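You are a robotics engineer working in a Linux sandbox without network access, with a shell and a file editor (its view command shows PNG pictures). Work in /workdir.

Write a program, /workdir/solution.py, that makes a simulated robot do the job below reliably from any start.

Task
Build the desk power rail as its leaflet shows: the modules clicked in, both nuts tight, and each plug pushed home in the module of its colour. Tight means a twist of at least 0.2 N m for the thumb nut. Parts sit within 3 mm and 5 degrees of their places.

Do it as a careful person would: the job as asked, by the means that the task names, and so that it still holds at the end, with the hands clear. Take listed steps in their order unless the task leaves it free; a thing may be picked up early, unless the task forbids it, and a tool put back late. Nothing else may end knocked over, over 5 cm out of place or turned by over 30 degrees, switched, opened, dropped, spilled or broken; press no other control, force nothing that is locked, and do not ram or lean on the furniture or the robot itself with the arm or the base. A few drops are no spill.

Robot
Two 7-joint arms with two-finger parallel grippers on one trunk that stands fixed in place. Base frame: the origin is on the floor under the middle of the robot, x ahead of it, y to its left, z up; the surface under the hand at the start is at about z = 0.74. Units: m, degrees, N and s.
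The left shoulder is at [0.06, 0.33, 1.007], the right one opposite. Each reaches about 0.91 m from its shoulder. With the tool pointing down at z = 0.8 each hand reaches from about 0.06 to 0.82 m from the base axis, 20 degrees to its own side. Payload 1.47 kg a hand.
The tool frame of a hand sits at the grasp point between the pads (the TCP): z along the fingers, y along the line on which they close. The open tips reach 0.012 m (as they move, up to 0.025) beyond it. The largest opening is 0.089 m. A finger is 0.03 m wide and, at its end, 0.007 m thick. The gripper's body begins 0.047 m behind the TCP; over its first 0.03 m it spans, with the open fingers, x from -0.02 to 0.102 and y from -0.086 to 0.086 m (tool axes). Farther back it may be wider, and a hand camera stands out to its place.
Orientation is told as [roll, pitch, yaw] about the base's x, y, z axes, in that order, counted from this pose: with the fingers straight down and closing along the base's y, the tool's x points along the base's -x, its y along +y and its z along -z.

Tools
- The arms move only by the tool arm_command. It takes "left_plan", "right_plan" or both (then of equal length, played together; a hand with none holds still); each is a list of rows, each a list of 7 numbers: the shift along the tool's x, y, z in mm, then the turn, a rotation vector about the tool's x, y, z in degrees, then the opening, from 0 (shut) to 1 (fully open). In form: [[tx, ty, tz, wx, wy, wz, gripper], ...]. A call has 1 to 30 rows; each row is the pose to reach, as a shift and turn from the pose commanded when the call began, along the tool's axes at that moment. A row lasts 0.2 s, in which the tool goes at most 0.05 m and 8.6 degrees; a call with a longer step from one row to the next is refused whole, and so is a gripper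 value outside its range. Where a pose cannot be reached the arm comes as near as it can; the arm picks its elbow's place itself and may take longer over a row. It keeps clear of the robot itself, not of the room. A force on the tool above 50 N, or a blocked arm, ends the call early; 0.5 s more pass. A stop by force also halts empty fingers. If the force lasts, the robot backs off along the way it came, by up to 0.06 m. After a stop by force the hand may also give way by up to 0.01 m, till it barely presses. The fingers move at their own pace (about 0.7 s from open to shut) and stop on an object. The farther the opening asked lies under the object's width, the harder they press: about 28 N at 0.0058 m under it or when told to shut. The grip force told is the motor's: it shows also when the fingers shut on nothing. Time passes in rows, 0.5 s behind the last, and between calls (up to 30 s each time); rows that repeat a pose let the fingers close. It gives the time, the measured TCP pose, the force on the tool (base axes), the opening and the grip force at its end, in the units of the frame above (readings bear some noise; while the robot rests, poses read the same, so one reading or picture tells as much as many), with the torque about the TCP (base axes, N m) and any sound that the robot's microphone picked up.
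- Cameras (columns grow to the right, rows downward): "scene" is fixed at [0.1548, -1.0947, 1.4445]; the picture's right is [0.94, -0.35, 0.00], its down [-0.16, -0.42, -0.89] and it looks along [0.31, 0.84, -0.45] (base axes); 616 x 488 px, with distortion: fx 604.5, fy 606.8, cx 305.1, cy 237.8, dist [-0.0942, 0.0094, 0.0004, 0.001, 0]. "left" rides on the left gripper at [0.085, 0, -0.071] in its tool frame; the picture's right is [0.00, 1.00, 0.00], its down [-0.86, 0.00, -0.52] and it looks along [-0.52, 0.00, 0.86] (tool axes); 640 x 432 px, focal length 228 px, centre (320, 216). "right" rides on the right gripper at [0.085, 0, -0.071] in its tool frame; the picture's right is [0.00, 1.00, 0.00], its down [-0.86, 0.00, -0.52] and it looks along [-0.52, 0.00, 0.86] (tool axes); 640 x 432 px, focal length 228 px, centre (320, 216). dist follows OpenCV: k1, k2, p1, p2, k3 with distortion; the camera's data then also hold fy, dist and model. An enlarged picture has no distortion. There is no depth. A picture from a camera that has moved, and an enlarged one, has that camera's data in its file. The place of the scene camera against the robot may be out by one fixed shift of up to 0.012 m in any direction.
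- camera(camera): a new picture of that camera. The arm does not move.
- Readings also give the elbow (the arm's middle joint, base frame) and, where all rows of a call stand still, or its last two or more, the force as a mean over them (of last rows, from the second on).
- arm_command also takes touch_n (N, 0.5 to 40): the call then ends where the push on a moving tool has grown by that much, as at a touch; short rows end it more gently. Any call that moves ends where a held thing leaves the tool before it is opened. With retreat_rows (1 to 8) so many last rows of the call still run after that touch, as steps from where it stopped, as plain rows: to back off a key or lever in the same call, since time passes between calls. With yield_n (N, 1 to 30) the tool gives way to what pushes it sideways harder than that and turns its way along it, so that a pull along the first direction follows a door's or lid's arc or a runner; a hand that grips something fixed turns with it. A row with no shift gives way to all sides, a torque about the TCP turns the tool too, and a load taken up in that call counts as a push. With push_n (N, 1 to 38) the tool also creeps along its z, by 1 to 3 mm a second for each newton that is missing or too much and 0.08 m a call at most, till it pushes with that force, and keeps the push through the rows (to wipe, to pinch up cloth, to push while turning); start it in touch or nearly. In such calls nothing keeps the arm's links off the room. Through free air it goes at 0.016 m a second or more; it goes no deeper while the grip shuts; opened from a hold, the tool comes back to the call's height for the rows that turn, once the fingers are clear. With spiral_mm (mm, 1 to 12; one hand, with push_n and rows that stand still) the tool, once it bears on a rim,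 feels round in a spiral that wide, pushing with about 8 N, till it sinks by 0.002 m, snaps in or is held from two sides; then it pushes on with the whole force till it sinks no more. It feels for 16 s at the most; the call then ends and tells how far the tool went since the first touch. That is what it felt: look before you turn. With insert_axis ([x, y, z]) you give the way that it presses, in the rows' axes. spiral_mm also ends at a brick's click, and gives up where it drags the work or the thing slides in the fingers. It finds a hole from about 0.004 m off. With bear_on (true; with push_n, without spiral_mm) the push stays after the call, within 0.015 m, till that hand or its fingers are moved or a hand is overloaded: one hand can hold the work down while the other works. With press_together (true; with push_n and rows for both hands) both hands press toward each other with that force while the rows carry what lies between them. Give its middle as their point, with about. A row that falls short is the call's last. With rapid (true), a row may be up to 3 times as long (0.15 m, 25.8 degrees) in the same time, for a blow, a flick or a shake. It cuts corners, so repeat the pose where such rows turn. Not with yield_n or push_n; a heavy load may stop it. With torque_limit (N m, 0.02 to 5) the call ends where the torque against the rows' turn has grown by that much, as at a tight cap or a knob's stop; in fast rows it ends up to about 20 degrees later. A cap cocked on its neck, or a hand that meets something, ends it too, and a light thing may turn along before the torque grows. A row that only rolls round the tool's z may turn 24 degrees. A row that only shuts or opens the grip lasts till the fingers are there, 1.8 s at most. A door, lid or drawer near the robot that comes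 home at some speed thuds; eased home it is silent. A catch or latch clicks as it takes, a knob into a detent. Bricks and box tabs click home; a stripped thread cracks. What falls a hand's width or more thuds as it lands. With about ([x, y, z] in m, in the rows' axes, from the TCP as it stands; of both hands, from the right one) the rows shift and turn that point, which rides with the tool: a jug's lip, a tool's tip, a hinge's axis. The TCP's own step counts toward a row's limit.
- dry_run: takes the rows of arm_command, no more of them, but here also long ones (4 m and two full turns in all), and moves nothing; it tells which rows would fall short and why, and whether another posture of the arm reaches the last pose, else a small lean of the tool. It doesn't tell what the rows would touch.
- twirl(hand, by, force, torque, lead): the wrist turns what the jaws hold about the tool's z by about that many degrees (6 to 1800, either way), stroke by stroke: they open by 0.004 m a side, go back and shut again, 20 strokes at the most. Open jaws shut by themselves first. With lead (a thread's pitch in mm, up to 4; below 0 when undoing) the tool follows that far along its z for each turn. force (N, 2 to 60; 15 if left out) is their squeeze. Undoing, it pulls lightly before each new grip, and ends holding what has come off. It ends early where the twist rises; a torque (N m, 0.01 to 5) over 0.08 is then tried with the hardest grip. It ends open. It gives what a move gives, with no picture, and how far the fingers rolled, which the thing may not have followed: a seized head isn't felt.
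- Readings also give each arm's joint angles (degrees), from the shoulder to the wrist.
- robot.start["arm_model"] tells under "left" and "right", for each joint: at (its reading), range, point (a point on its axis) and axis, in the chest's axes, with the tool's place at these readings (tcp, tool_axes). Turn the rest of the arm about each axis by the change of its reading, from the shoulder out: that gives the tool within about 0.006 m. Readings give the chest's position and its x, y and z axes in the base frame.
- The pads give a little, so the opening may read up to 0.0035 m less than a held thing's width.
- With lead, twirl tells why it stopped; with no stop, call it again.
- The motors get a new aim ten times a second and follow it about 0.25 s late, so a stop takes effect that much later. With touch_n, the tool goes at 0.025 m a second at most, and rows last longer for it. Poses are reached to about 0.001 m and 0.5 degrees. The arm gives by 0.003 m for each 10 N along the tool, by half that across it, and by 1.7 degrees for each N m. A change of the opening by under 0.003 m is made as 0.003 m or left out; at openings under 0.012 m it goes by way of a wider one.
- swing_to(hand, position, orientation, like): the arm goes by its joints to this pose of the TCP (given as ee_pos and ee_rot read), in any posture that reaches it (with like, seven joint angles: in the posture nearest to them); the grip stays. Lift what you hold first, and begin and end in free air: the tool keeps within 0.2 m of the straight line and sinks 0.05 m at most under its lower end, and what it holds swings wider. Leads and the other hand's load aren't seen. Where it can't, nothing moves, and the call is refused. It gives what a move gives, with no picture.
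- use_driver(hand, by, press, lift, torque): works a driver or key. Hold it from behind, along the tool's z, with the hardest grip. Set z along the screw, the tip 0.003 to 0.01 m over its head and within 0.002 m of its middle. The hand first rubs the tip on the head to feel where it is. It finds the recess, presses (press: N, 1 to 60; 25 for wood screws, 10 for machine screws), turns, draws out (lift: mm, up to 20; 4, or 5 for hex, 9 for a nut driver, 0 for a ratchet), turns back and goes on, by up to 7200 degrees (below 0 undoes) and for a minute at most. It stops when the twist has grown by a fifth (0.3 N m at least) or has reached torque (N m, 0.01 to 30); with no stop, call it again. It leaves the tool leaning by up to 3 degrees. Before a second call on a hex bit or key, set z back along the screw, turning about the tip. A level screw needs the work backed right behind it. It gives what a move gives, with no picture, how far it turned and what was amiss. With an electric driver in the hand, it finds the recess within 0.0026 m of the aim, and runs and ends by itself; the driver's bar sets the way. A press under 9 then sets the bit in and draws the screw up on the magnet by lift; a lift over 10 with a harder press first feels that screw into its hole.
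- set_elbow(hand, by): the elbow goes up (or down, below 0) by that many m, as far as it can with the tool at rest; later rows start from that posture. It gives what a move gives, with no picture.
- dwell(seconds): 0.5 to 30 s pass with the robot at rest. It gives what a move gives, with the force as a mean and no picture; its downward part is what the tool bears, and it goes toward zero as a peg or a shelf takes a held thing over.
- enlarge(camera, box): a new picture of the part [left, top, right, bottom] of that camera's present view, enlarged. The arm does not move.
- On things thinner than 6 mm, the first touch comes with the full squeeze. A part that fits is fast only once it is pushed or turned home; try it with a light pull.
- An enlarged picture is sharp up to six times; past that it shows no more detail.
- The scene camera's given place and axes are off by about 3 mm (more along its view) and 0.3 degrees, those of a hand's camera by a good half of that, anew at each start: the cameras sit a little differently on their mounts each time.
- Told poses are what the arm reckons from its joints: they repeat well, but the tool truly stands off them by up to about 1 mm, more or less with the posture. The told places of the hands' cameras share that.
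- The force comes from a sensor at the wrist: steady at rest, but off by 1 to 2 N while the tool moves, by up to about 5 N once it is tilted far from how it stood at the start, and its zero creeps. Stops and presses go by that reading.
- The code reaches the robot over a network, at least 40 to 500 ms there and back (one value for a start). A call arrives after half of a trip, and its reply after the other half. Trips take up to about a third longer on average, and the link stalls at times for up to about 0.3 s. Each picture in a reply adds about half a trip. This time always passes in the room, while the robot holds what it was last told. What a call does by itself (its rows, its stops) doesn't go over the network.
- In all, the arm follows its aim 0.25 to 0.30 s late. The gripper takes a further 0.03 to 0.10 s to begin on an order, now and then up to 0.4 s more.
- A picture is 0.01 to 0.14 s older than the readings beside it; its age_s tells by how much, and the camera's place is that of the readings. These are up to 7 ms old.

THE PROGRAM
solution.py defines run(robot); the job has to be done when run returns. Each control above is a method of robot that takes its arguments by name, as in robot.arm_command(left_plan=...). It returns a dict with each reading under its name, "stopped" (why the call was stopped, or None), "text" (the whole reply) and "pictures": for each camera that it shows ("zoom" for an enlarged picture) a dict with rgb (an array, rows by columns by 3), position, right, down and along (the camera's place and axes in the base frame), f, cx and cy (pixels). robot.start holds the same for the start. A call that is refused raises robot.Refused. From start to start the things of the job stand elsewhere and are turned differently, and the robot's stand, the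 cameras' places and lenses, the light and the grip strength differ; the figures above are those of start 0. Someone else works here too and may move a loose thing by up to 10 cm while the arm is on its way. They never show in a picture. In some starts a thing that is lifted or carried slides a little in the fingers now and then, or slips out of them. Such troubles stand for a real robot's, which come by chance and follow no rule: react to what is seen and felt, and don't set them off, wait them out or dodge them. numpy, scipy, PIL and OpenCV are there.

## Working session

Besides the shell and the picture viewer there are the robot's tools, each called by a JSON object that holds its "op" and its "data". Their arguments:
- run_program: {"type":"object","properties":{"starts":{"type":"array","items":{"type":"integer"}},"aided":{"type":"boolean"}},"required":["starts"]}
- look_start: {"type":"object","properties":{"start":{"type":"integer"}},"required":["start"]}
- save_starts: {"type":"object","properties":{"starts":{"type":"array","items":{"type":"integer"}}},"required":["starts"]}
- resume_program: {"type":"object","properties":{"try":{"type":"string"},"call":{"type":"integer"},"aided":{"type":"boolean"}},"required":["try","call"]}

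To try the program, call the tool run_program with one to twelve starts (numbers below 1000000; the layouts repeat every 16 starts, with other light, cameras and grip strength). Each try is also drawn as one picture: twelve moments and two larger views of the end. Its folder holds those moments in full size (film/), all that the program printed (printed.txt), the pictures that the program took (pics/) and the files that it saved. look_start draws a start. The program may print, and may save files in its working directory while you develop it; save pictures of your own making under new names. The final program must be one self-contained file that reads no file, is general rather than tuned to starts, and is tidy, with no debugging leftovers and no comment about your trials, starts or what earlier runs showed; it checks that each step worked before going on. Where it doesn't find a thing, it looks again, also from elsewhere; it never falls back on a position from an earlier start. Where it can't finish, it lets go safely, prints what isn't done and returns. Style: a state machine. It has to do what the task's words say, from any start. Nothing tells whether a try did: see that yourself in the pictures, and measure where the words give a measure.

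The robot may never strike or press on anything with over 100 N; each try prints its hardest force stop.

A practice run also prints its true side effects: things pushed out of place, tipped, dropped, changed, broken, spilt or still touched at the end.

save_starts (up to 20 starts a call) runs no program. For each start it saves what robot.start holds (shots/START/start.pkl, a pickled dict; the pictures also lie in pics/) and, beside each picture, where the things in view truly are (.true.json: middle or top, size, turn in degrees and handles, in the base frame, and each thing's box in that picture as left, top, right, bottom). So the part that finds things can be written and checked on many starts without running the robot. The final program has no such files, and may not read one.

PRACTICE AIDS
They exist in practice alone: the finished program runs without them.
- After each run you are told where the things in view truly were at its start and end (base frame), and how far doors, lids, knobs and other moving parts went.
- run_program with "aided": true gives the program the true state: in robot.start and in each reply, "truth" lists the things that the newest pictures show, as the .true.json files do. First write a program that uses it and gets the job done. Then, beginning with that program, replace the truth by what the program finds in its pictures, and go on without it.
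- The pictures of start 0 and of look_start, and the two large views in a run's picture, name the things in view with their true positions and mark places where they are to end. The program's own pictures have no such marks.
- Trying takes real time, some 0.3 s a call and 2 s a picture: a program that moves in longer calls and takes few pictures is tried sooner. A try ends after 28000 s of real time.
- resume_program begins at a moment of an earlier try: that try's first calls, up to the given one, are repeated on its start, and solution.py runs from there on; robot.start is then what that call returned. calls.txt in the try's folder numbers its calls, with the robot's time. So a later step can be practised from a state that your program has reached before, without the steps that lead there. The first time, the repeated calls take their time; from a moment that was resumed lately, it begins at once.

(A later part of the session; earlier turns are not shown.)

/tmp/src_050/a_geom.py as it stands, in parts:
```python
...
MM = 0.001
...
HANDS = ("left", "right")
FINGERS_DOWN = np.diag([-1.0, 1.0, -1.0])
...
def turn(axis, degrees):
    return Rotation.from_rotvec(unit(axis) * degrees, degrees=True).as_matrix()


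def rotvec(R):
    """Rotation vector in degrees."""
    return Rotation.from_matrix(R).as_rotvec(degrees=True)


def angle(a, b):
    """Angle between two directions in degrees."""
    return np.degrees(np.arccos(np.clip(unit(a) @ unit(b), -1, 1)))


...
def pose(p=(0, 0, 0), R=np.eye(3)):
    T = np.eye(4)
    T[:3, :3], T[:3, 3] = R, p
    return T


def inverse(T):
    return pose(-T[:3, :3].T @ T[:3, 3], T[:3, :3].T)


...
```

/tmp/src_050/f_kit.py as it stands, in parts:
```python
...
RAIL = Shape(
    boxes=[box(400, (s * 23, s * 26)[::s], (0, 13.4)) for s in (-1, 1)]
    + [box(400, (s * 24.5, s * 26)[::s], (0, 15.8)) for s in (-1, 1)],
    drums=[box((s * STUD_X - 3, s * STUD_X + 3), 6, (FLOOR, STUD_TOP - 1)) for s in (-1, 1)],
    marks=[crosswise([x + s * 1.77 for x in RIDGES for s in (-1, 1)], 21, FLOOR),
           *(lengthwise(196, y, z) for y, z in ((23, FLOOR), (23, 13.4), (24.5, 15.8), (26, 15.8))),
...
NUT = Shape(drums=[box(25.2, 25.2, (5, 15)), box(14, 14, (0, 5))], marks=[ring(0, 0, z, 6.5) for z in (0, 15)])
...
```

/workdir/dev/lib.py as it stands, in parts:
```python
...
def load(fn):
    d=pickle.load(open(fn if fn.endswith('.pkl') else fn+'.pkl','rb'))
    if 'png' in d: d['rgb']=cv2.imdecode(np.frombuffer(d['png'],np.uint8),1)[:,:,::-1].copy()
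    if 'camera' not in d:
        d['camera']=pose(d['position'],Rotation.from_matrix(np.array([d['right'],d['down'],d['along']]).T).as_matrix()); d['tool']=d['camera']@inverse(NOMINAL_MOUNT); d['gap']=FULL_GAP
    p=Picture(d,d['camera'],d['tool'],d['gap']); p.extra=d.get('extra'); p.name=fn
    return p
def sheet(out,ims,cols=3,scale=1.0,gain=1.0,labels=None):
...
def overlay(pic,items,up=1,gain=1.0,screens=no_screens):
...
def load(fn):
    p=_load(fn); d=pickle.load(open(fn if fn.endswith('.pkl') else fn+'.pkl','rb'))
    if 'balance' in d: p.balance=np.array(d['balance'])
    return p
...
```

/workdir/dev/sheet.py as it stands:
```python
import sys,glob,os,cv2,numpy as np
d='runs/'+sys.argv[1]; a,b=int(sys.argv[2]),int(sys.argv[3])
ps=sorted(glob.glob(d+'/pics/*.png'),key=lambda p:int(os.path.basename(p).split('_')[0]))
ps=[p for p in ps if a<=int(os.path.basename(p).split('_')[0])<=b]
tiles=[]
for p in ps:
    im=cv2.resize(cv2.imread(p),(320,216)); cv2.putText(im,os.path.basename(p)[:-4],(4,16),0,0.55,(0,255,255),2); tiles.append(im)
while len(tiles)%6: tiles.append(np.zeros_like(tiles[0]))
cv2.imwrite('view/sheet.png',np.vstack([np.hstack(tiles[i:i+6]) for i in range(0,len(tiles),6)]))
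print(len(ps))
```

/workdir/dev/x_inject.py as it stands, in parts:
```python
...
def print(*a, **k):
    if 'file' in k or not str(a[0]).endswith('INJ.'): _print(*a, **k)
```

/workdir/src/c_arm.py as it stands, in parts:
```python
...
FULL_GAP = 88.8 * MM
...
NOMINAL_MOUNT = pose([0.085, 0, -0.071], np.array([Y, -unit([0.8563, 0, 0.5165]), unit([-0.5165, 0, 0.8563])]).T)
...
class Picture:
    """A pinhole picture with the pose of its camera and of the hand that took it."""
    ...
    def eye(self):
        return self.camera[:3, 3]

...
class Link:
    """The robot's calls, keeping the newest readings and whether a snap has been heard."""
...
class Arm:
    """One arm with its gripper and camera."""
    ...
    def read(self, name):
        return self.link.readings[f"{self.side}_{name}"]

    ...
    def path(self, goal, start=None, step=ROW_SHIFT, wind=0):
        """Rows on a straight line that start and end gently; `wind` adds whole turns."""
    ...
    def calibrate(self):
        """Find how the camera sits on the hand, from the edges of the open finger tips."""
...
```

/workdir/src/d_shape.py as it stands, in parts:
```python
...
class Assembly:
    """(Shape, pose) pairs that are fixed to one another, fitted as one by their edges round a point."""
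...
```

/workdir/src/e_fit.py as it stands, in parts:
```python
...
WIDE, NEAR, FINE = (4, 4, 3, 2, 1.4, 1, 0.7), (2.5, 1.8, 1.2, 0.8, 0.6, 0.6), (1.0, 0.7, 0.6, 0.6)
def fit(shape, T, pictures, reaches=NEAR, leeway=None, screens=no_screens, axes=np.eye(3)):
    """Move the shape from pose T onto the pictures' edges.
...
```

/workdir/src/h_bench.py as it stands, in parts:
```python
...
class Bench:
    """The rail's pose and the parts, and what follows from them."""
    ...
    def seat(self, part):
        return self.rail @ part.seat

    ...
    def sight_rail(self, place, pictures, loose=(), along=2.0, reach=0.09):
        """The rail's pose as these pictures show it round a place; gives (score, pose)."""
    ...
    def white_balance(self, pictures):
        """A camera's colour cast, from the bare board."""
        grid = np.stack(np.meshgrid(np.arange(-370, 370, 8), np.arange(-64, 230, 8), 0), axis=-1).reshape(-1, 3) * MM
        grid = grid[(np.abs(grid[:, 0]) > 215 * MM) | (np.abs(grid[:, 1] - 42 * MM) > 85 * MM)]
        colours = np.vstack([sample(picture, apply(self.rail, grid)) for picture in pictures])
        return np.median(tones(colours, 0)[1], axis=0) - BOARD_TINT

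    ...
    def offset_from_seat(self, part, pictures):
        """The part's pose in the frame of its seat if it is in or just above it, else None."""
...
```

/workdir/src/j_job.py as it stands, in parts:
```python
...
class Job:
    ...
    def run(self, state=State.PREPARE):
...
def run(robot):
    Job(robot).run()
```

```bash
cd /workdir && cat > dev/fin.py <<'E'
exec(open('/workdir/dev/lib.py').read())
import json
class Final:
    def __init__(s,run):
        s.d='/workdir/runs/%s/pics/'%run; n=int(run.split('start')[1])
        class R: start=pickle.load(open('/workdir/shots/%d/start.pkl'%n,'rb'))
        s.arms={h:Arm(Link(R),h) for h in HANDS}; s.told={}
        z=sorted(int(os.path.basename(f).split('_')[0]) for f in glob.glob(s.d+'*_zoom.png'))
        for k,(h,a) in enumerate(s.arms.items()):
            s.told[h]=inverse(a.tool)@s.cam(R.start['pictures'][h])
            it=iter(z[2*k:2*k+2]); a.picture=lambda *x: s.pic(next(it),h); a.calibrate()
    def cam(s,j): return pose(j['position'],Rotation.from_matrix(np.array([j['right'],j['down'],j['along']]).T).as_matrix())
    def pic(s,n,h):
        j=json.load(open(s.d+'%03d_zoom.json'%n)); j['rgb']=cv2.imread(s.d+'%03d_zoom.png'%n)[:,:,::-1].copy()
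        tool=s.cam(j)@inverse(s.told[h]); return Picture(j,tool@s.arms[h].mount,tool,getattr(s,'gap',FULL_GAP))
E
cat > dev/t80.py <<'E'
exec(open('/workdir/dev/fin.py').read())
F=Final('051_start286'); b=Bench(); b.rail=pose([0.5293,0.0143,0.758],turn(Z,-90))
print((inverse(NOMINAL_MOUNT)@F.arms['right'].mount)[:3,3]/MM)
for p in b.parts[:14]: p.pose=b.seat(p); p.placed=True
nut=b.parts[14]
pics=[F.pic(n,'right') for n in (810,812)]
sc,r=b.sight_rail(b.seat(nut)[:3,3],pics,reach=0.08); print(sc,r[:3,3]/MM,(r@nut.seat)[:3,3]/MM)
F.gap=0.024; ims=[];lab=[]
for n,dx in ((764,0),(766,0),(885,-5),(887,-5),(970,0),(972,0)):
    p=F.pic(n,'right')
    best=max((fit(NUT,p.tool@pose(np.array([x,0,z])*MM,FINGERS_DOWN),[p],WIDE+FINE,(4,4,4,1,1,1),lambda _:[(p.fingers,p.tool,-0.3*MM)])[::-1] for x in (-6,-3,0,3,6) for z in (24,27,30,33)),key=first)
    T=best[1]
    sc,r=b.sight_rail(b.seat(nut)[:3,3],[p],[(NUT,T)])
    print(n,'tool',(p.tool[:3,3]/MM).round(1),'nut %.2f'%best[0],(T[:3,3]/MM).round(1),'in tool',((inverse(p.tool)@T)[:3,3]/MM).round(1),'tilt %.1f'%angle(T[:3,2],Z),'seat %.2f'%sc,((r@nut.seat)[:3,3]/MM).round(1))
    A=Assembly([(RAIL,np.eye(4))]+[(q.shape,q.seat) for q in b.parts[6:13]],nut.seat[:3,3],0.09)
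    ims.append(overlay(p,[(NUT,T),(A,r)],1,1.4)); lab.append(n)
sheet('show',ims,cols=3,labels=lab)
E
python3 dev/t80.py
```

```text
[-1.0844  0.301   1.7711]
0.3673739139855352 [528.8     14.2039 757.8163] [ 529.0639 -166.799   787.7974]
764 tool [ 528.1 -165.9  853.3] nut 0.78 [ 526.1 -166.1  820.2] in tool [-1.9  0.  33.1] tilt 0.4 seat 0.43 [ 528.3 -165.5  787.2]
766 tool [ 525.9 -165.3  840.4] nut 0.73 [ 523.9 -165.5  807.3] in tool [-1.8  0.  33.1] tilt 0.4 seat 0.42 [ 525.4 -165.7  787.9]
885 tool [ 537.8 -166.3  854.2] nut 0.76 [ 529.8 -166.2  822.8] in tool [-7.8  0.  31.4] tilt 0.4 seat 0.45 [ 525.  -166.9  787.5]
887 tool [ 533.8 -166.9  840.9] nut 0.75 [ 526.1 -167.   809.5] in tool [-7.7 -0.  31.4] tilt 0.1 seat 0.44 [ 525.4 -166.7  787.7]
970 tool [ 528.9 -167.7  851.7] nut 0.84 [ 528.9 -165.3  820.9] in tool [-2.3  0.  30.8] tilt 0.1 seat 0.53 [ 529.6 -166.   787.8]
972 tool [ 529.9 -167.7  838.9] nut 0.84 [ 529.8 -165.3  808. ] in tool [-2.4  0.  30.9] tilt 0.1 seat 0.58 [ 530.2 -166.3  788.1]
```

View /workdir/view/show.png

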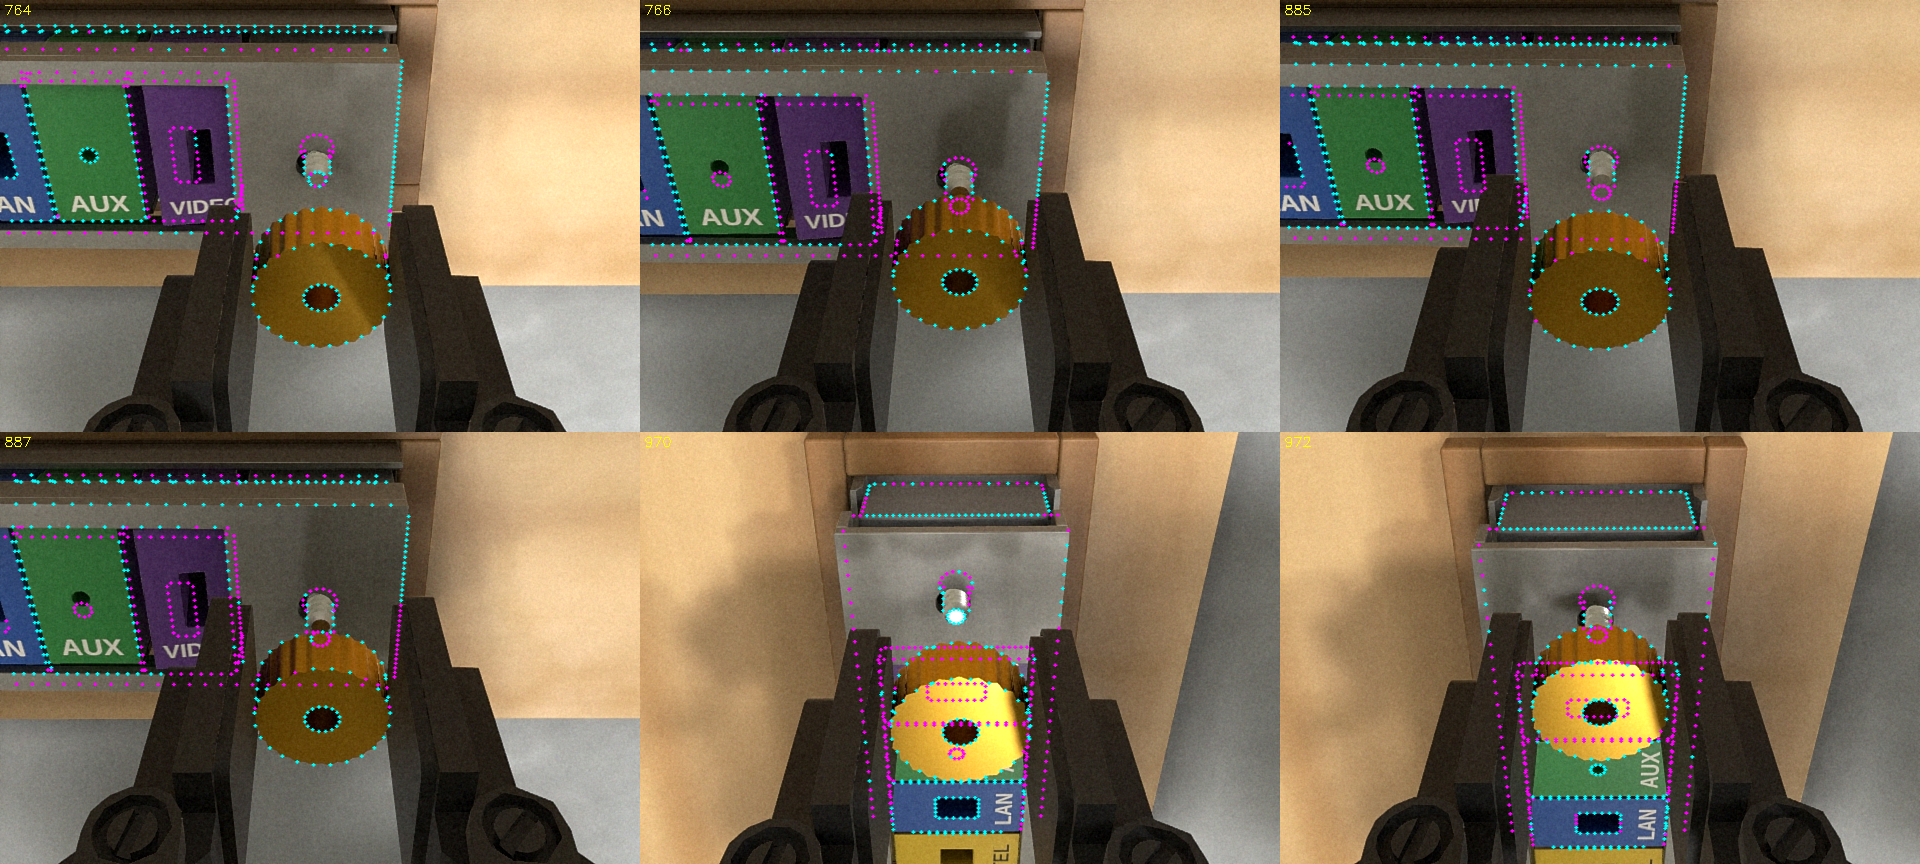

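```bash
cd /workdir && python3 dev/sheet.py 051_start286 560 730
```

```text
39
```

View /workdir/view/sheet.png

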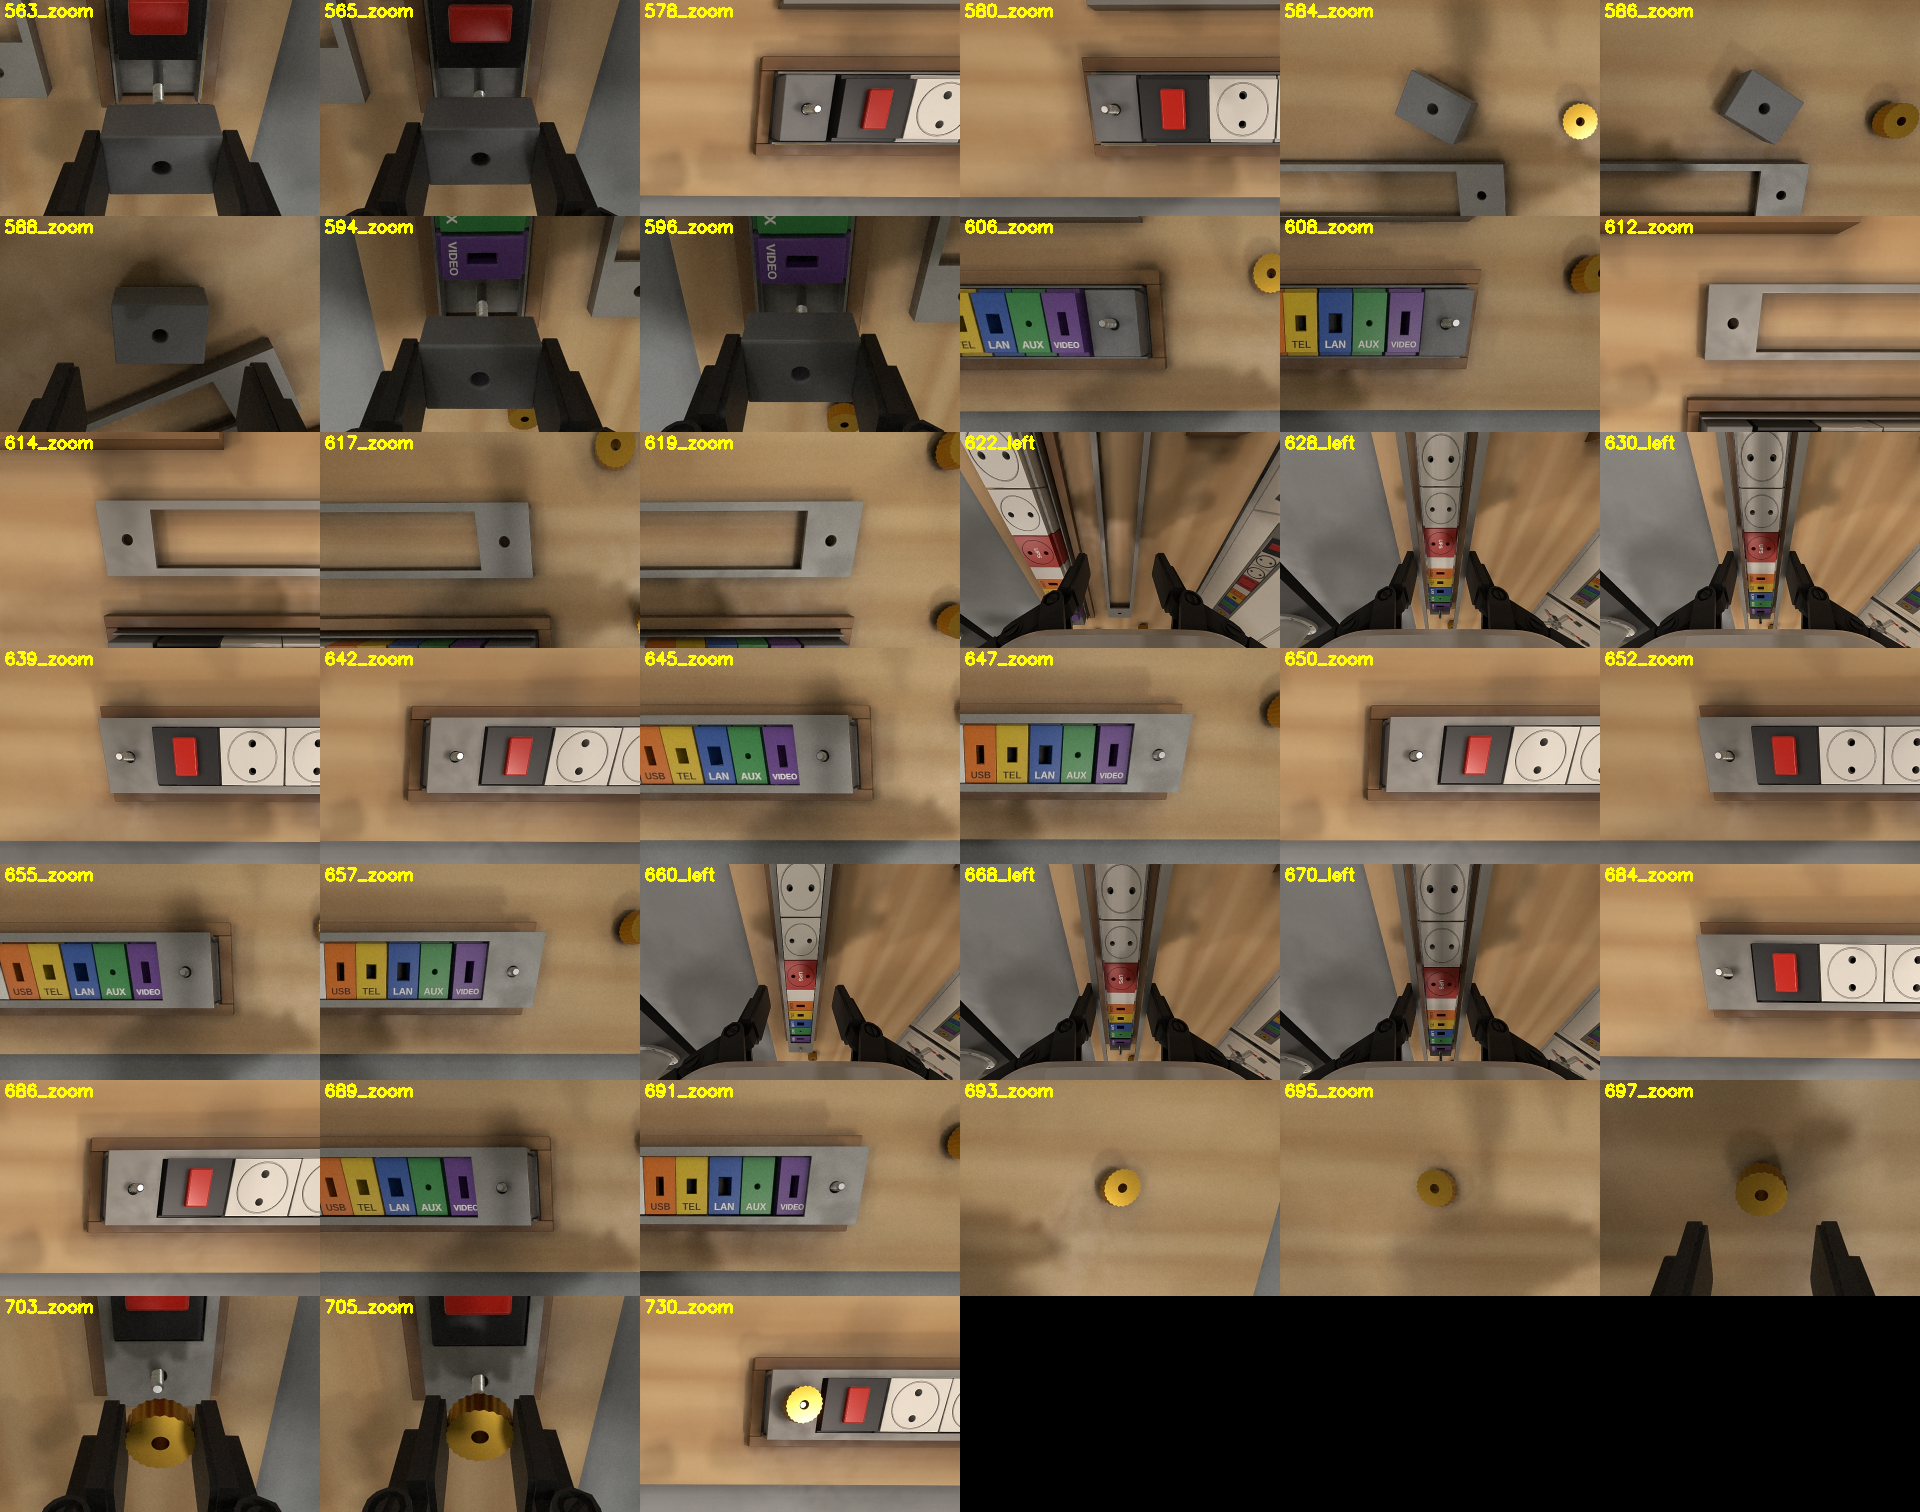

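```bash
cd /workdir && ls runs/051_start286/pics | grep png | sort -n | awk -F_ '$1>440 && $1<562 || $1>970 {printf "%s ", $1}'; echo; sed -n 425,512p runs/051_start286/calls.txt | awk '{printf "%s:%s:%s ", $1,int($2),substr($4,1,3)}'; python3 dev/sheet.py 051_start286 455 556
```

```text
441 443 445 448 454 456 467 469 471 474 476 482 488 493 499 505 515 517 523 529 531 547 550 552 554 556 972 1002 1004 1008 1010 1012 1018 1020 1034 1036 1038 1040 1042 1048 1050 1065 1067 1071 1073 1075 1081 1083 1096 1098 1102 1104 1106 1112 1114 1129 1131 
425:809:enl 426:812:arm 427:812:enl 428:820:arm 429:820:enl 430:821:arm 431:823:arm 432:825:arm 433:826:arm 434:832:arm 435:832:enl 436:834:arm 437:835:arm 438:837:arm 439:843:arm 440:845:arm 441:845:enl 442:847:arm 443:848:arm 444:850:swi 445:854:arm 446:854:enl 447:858:arm 448:860:arm 449:863:swi 450:867:arm 451:867:enl 452:868:arm 453:870:arm 454:872:arm 455:873:arm 456:877:arm 457:877:enl 458:879:arm 459:880:arm 460:882:arm 461:885:arm 462:887:arm 463:890:swi 464:890:arm 465:894:arm 466:895:arm 467:895:enl 468:897:arm 469:897:enl 470:901:arm 471:903:arm 472:906:swi 473:909:arm 474:909:enl 475:911:arm 476:913:arm 477:914:arm 478:916:arm 479:922:arm 480:922:enl 481:924:arm 482:924:enl 483:925:arm 484:927:arm 485:929:arm 486:930:arm 487:932:arm 488:934:arm 489:935:arm 490:937:arm 491:938:arm 492:940:arm 493:941:arm 494:943:arm 495:948:arm 496:951:arm 497:952:arm 498:952:enl 499:954:arm 500:954:enl 501:958:arm 502:958:enl 503:961:arm 504:961:enl 505:968:arm 506:968:enl 507:970:arm 508:971:arm 509:973:arm 510:975:arm 511:980:arm 512:982:arm 21
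```

View /workdir/view/sheet.png

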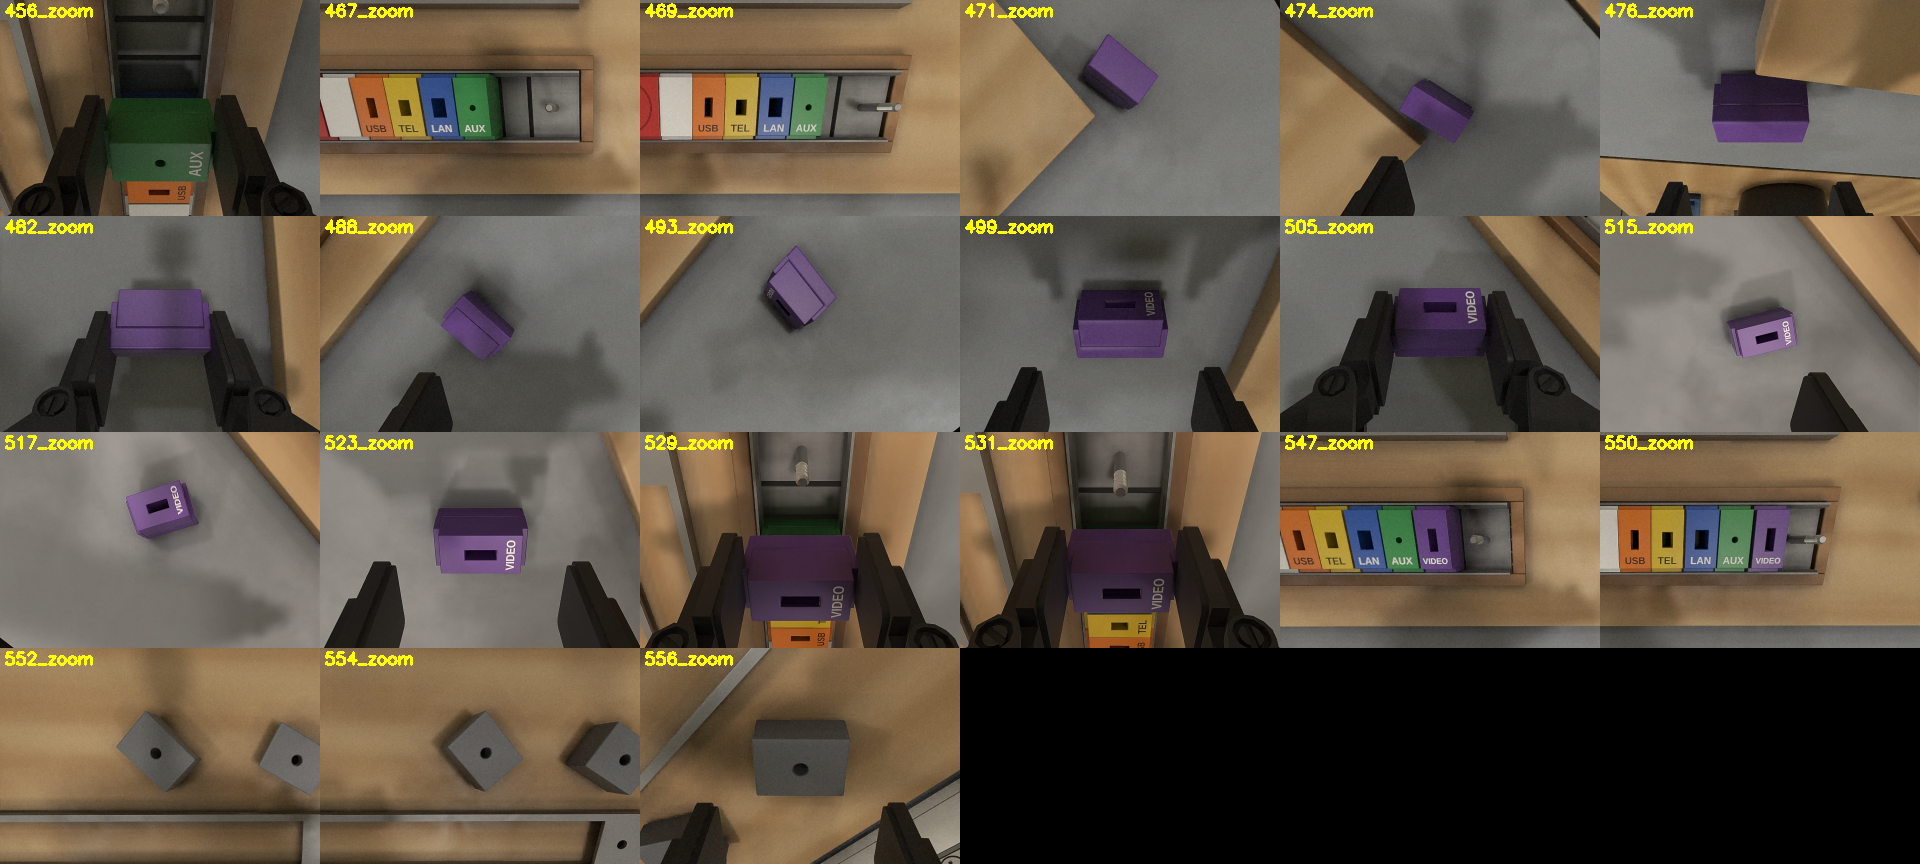

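```bash
cd /workdir && cat > dev/t81.py <<'E'
exec(open('/workdir/dev/fin.py').read())
F=Final('051_start286'); ims=[];lab=[]
for ns,k in (((547,550),9),((606,608),12),((645,647),13),((689,691),13),((810,812),14),((1002,1004),15),((1065,1067),15),((1096,1098),15)):
    b=Bench(); b.rail=pose([0.5293,0.0143,0.758],turn(Z,-90))
    for p in b.parts[:k]: p.pose=b.seat(p); p.placed=True
    v=b.parts[9]; v.placed=False
    pics=[F.pic(n,'right') for n in ns]
    for p in pics: p.balance=b.white_balance(pics)
    o=b.offset_from_seat(v,pics)
    print(ns,None if o is None else ((o[:3,3]/MM).round(1),rotvec(o[:3,:3]).round(1)))
    if k in (9,12) or ns[0] in(810,1002):
        for p in pics: ims.append(overlay(p,[],2,1.3)[250:620,200:900]); lab.append(ns)
sheet('show',ims,cols=2,labels=lab)
E
python3 dev/t81.py
```

```text
(547, 550) (array([ 1.3, -0.1,  1.2]), array([ 0. , -0.5,  0.2]))
(606, 608) (array([ 1.1, -0. ,  1.2]), array([ 0.2, -0.3,  0.2]))
(645, 647) (array([ 0.6, -0.1,  1. ]), array([0. , 2.8, 0.3]))
(689, 691) (array([1.8, 0.1, 3. ]), array([ 0. , -2.6, -0.1]))
(810, 812) (array([-0.1,  0.1,  0.8]), array([-0. , -0.4,  0.1]))
(1002, 1004) (array([-0.4, -0.2, -0. ]), array([-1. , -0.8,  0.4]))
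(1065, 1067) (array([-0.9,  0. ,  0.2]), array([-0. ,  0.6, -0. ]))
(1096, 1098) (array([-0.8,  0.1, -0. ]), array([-0.1,  0.4,  0. ]))
```

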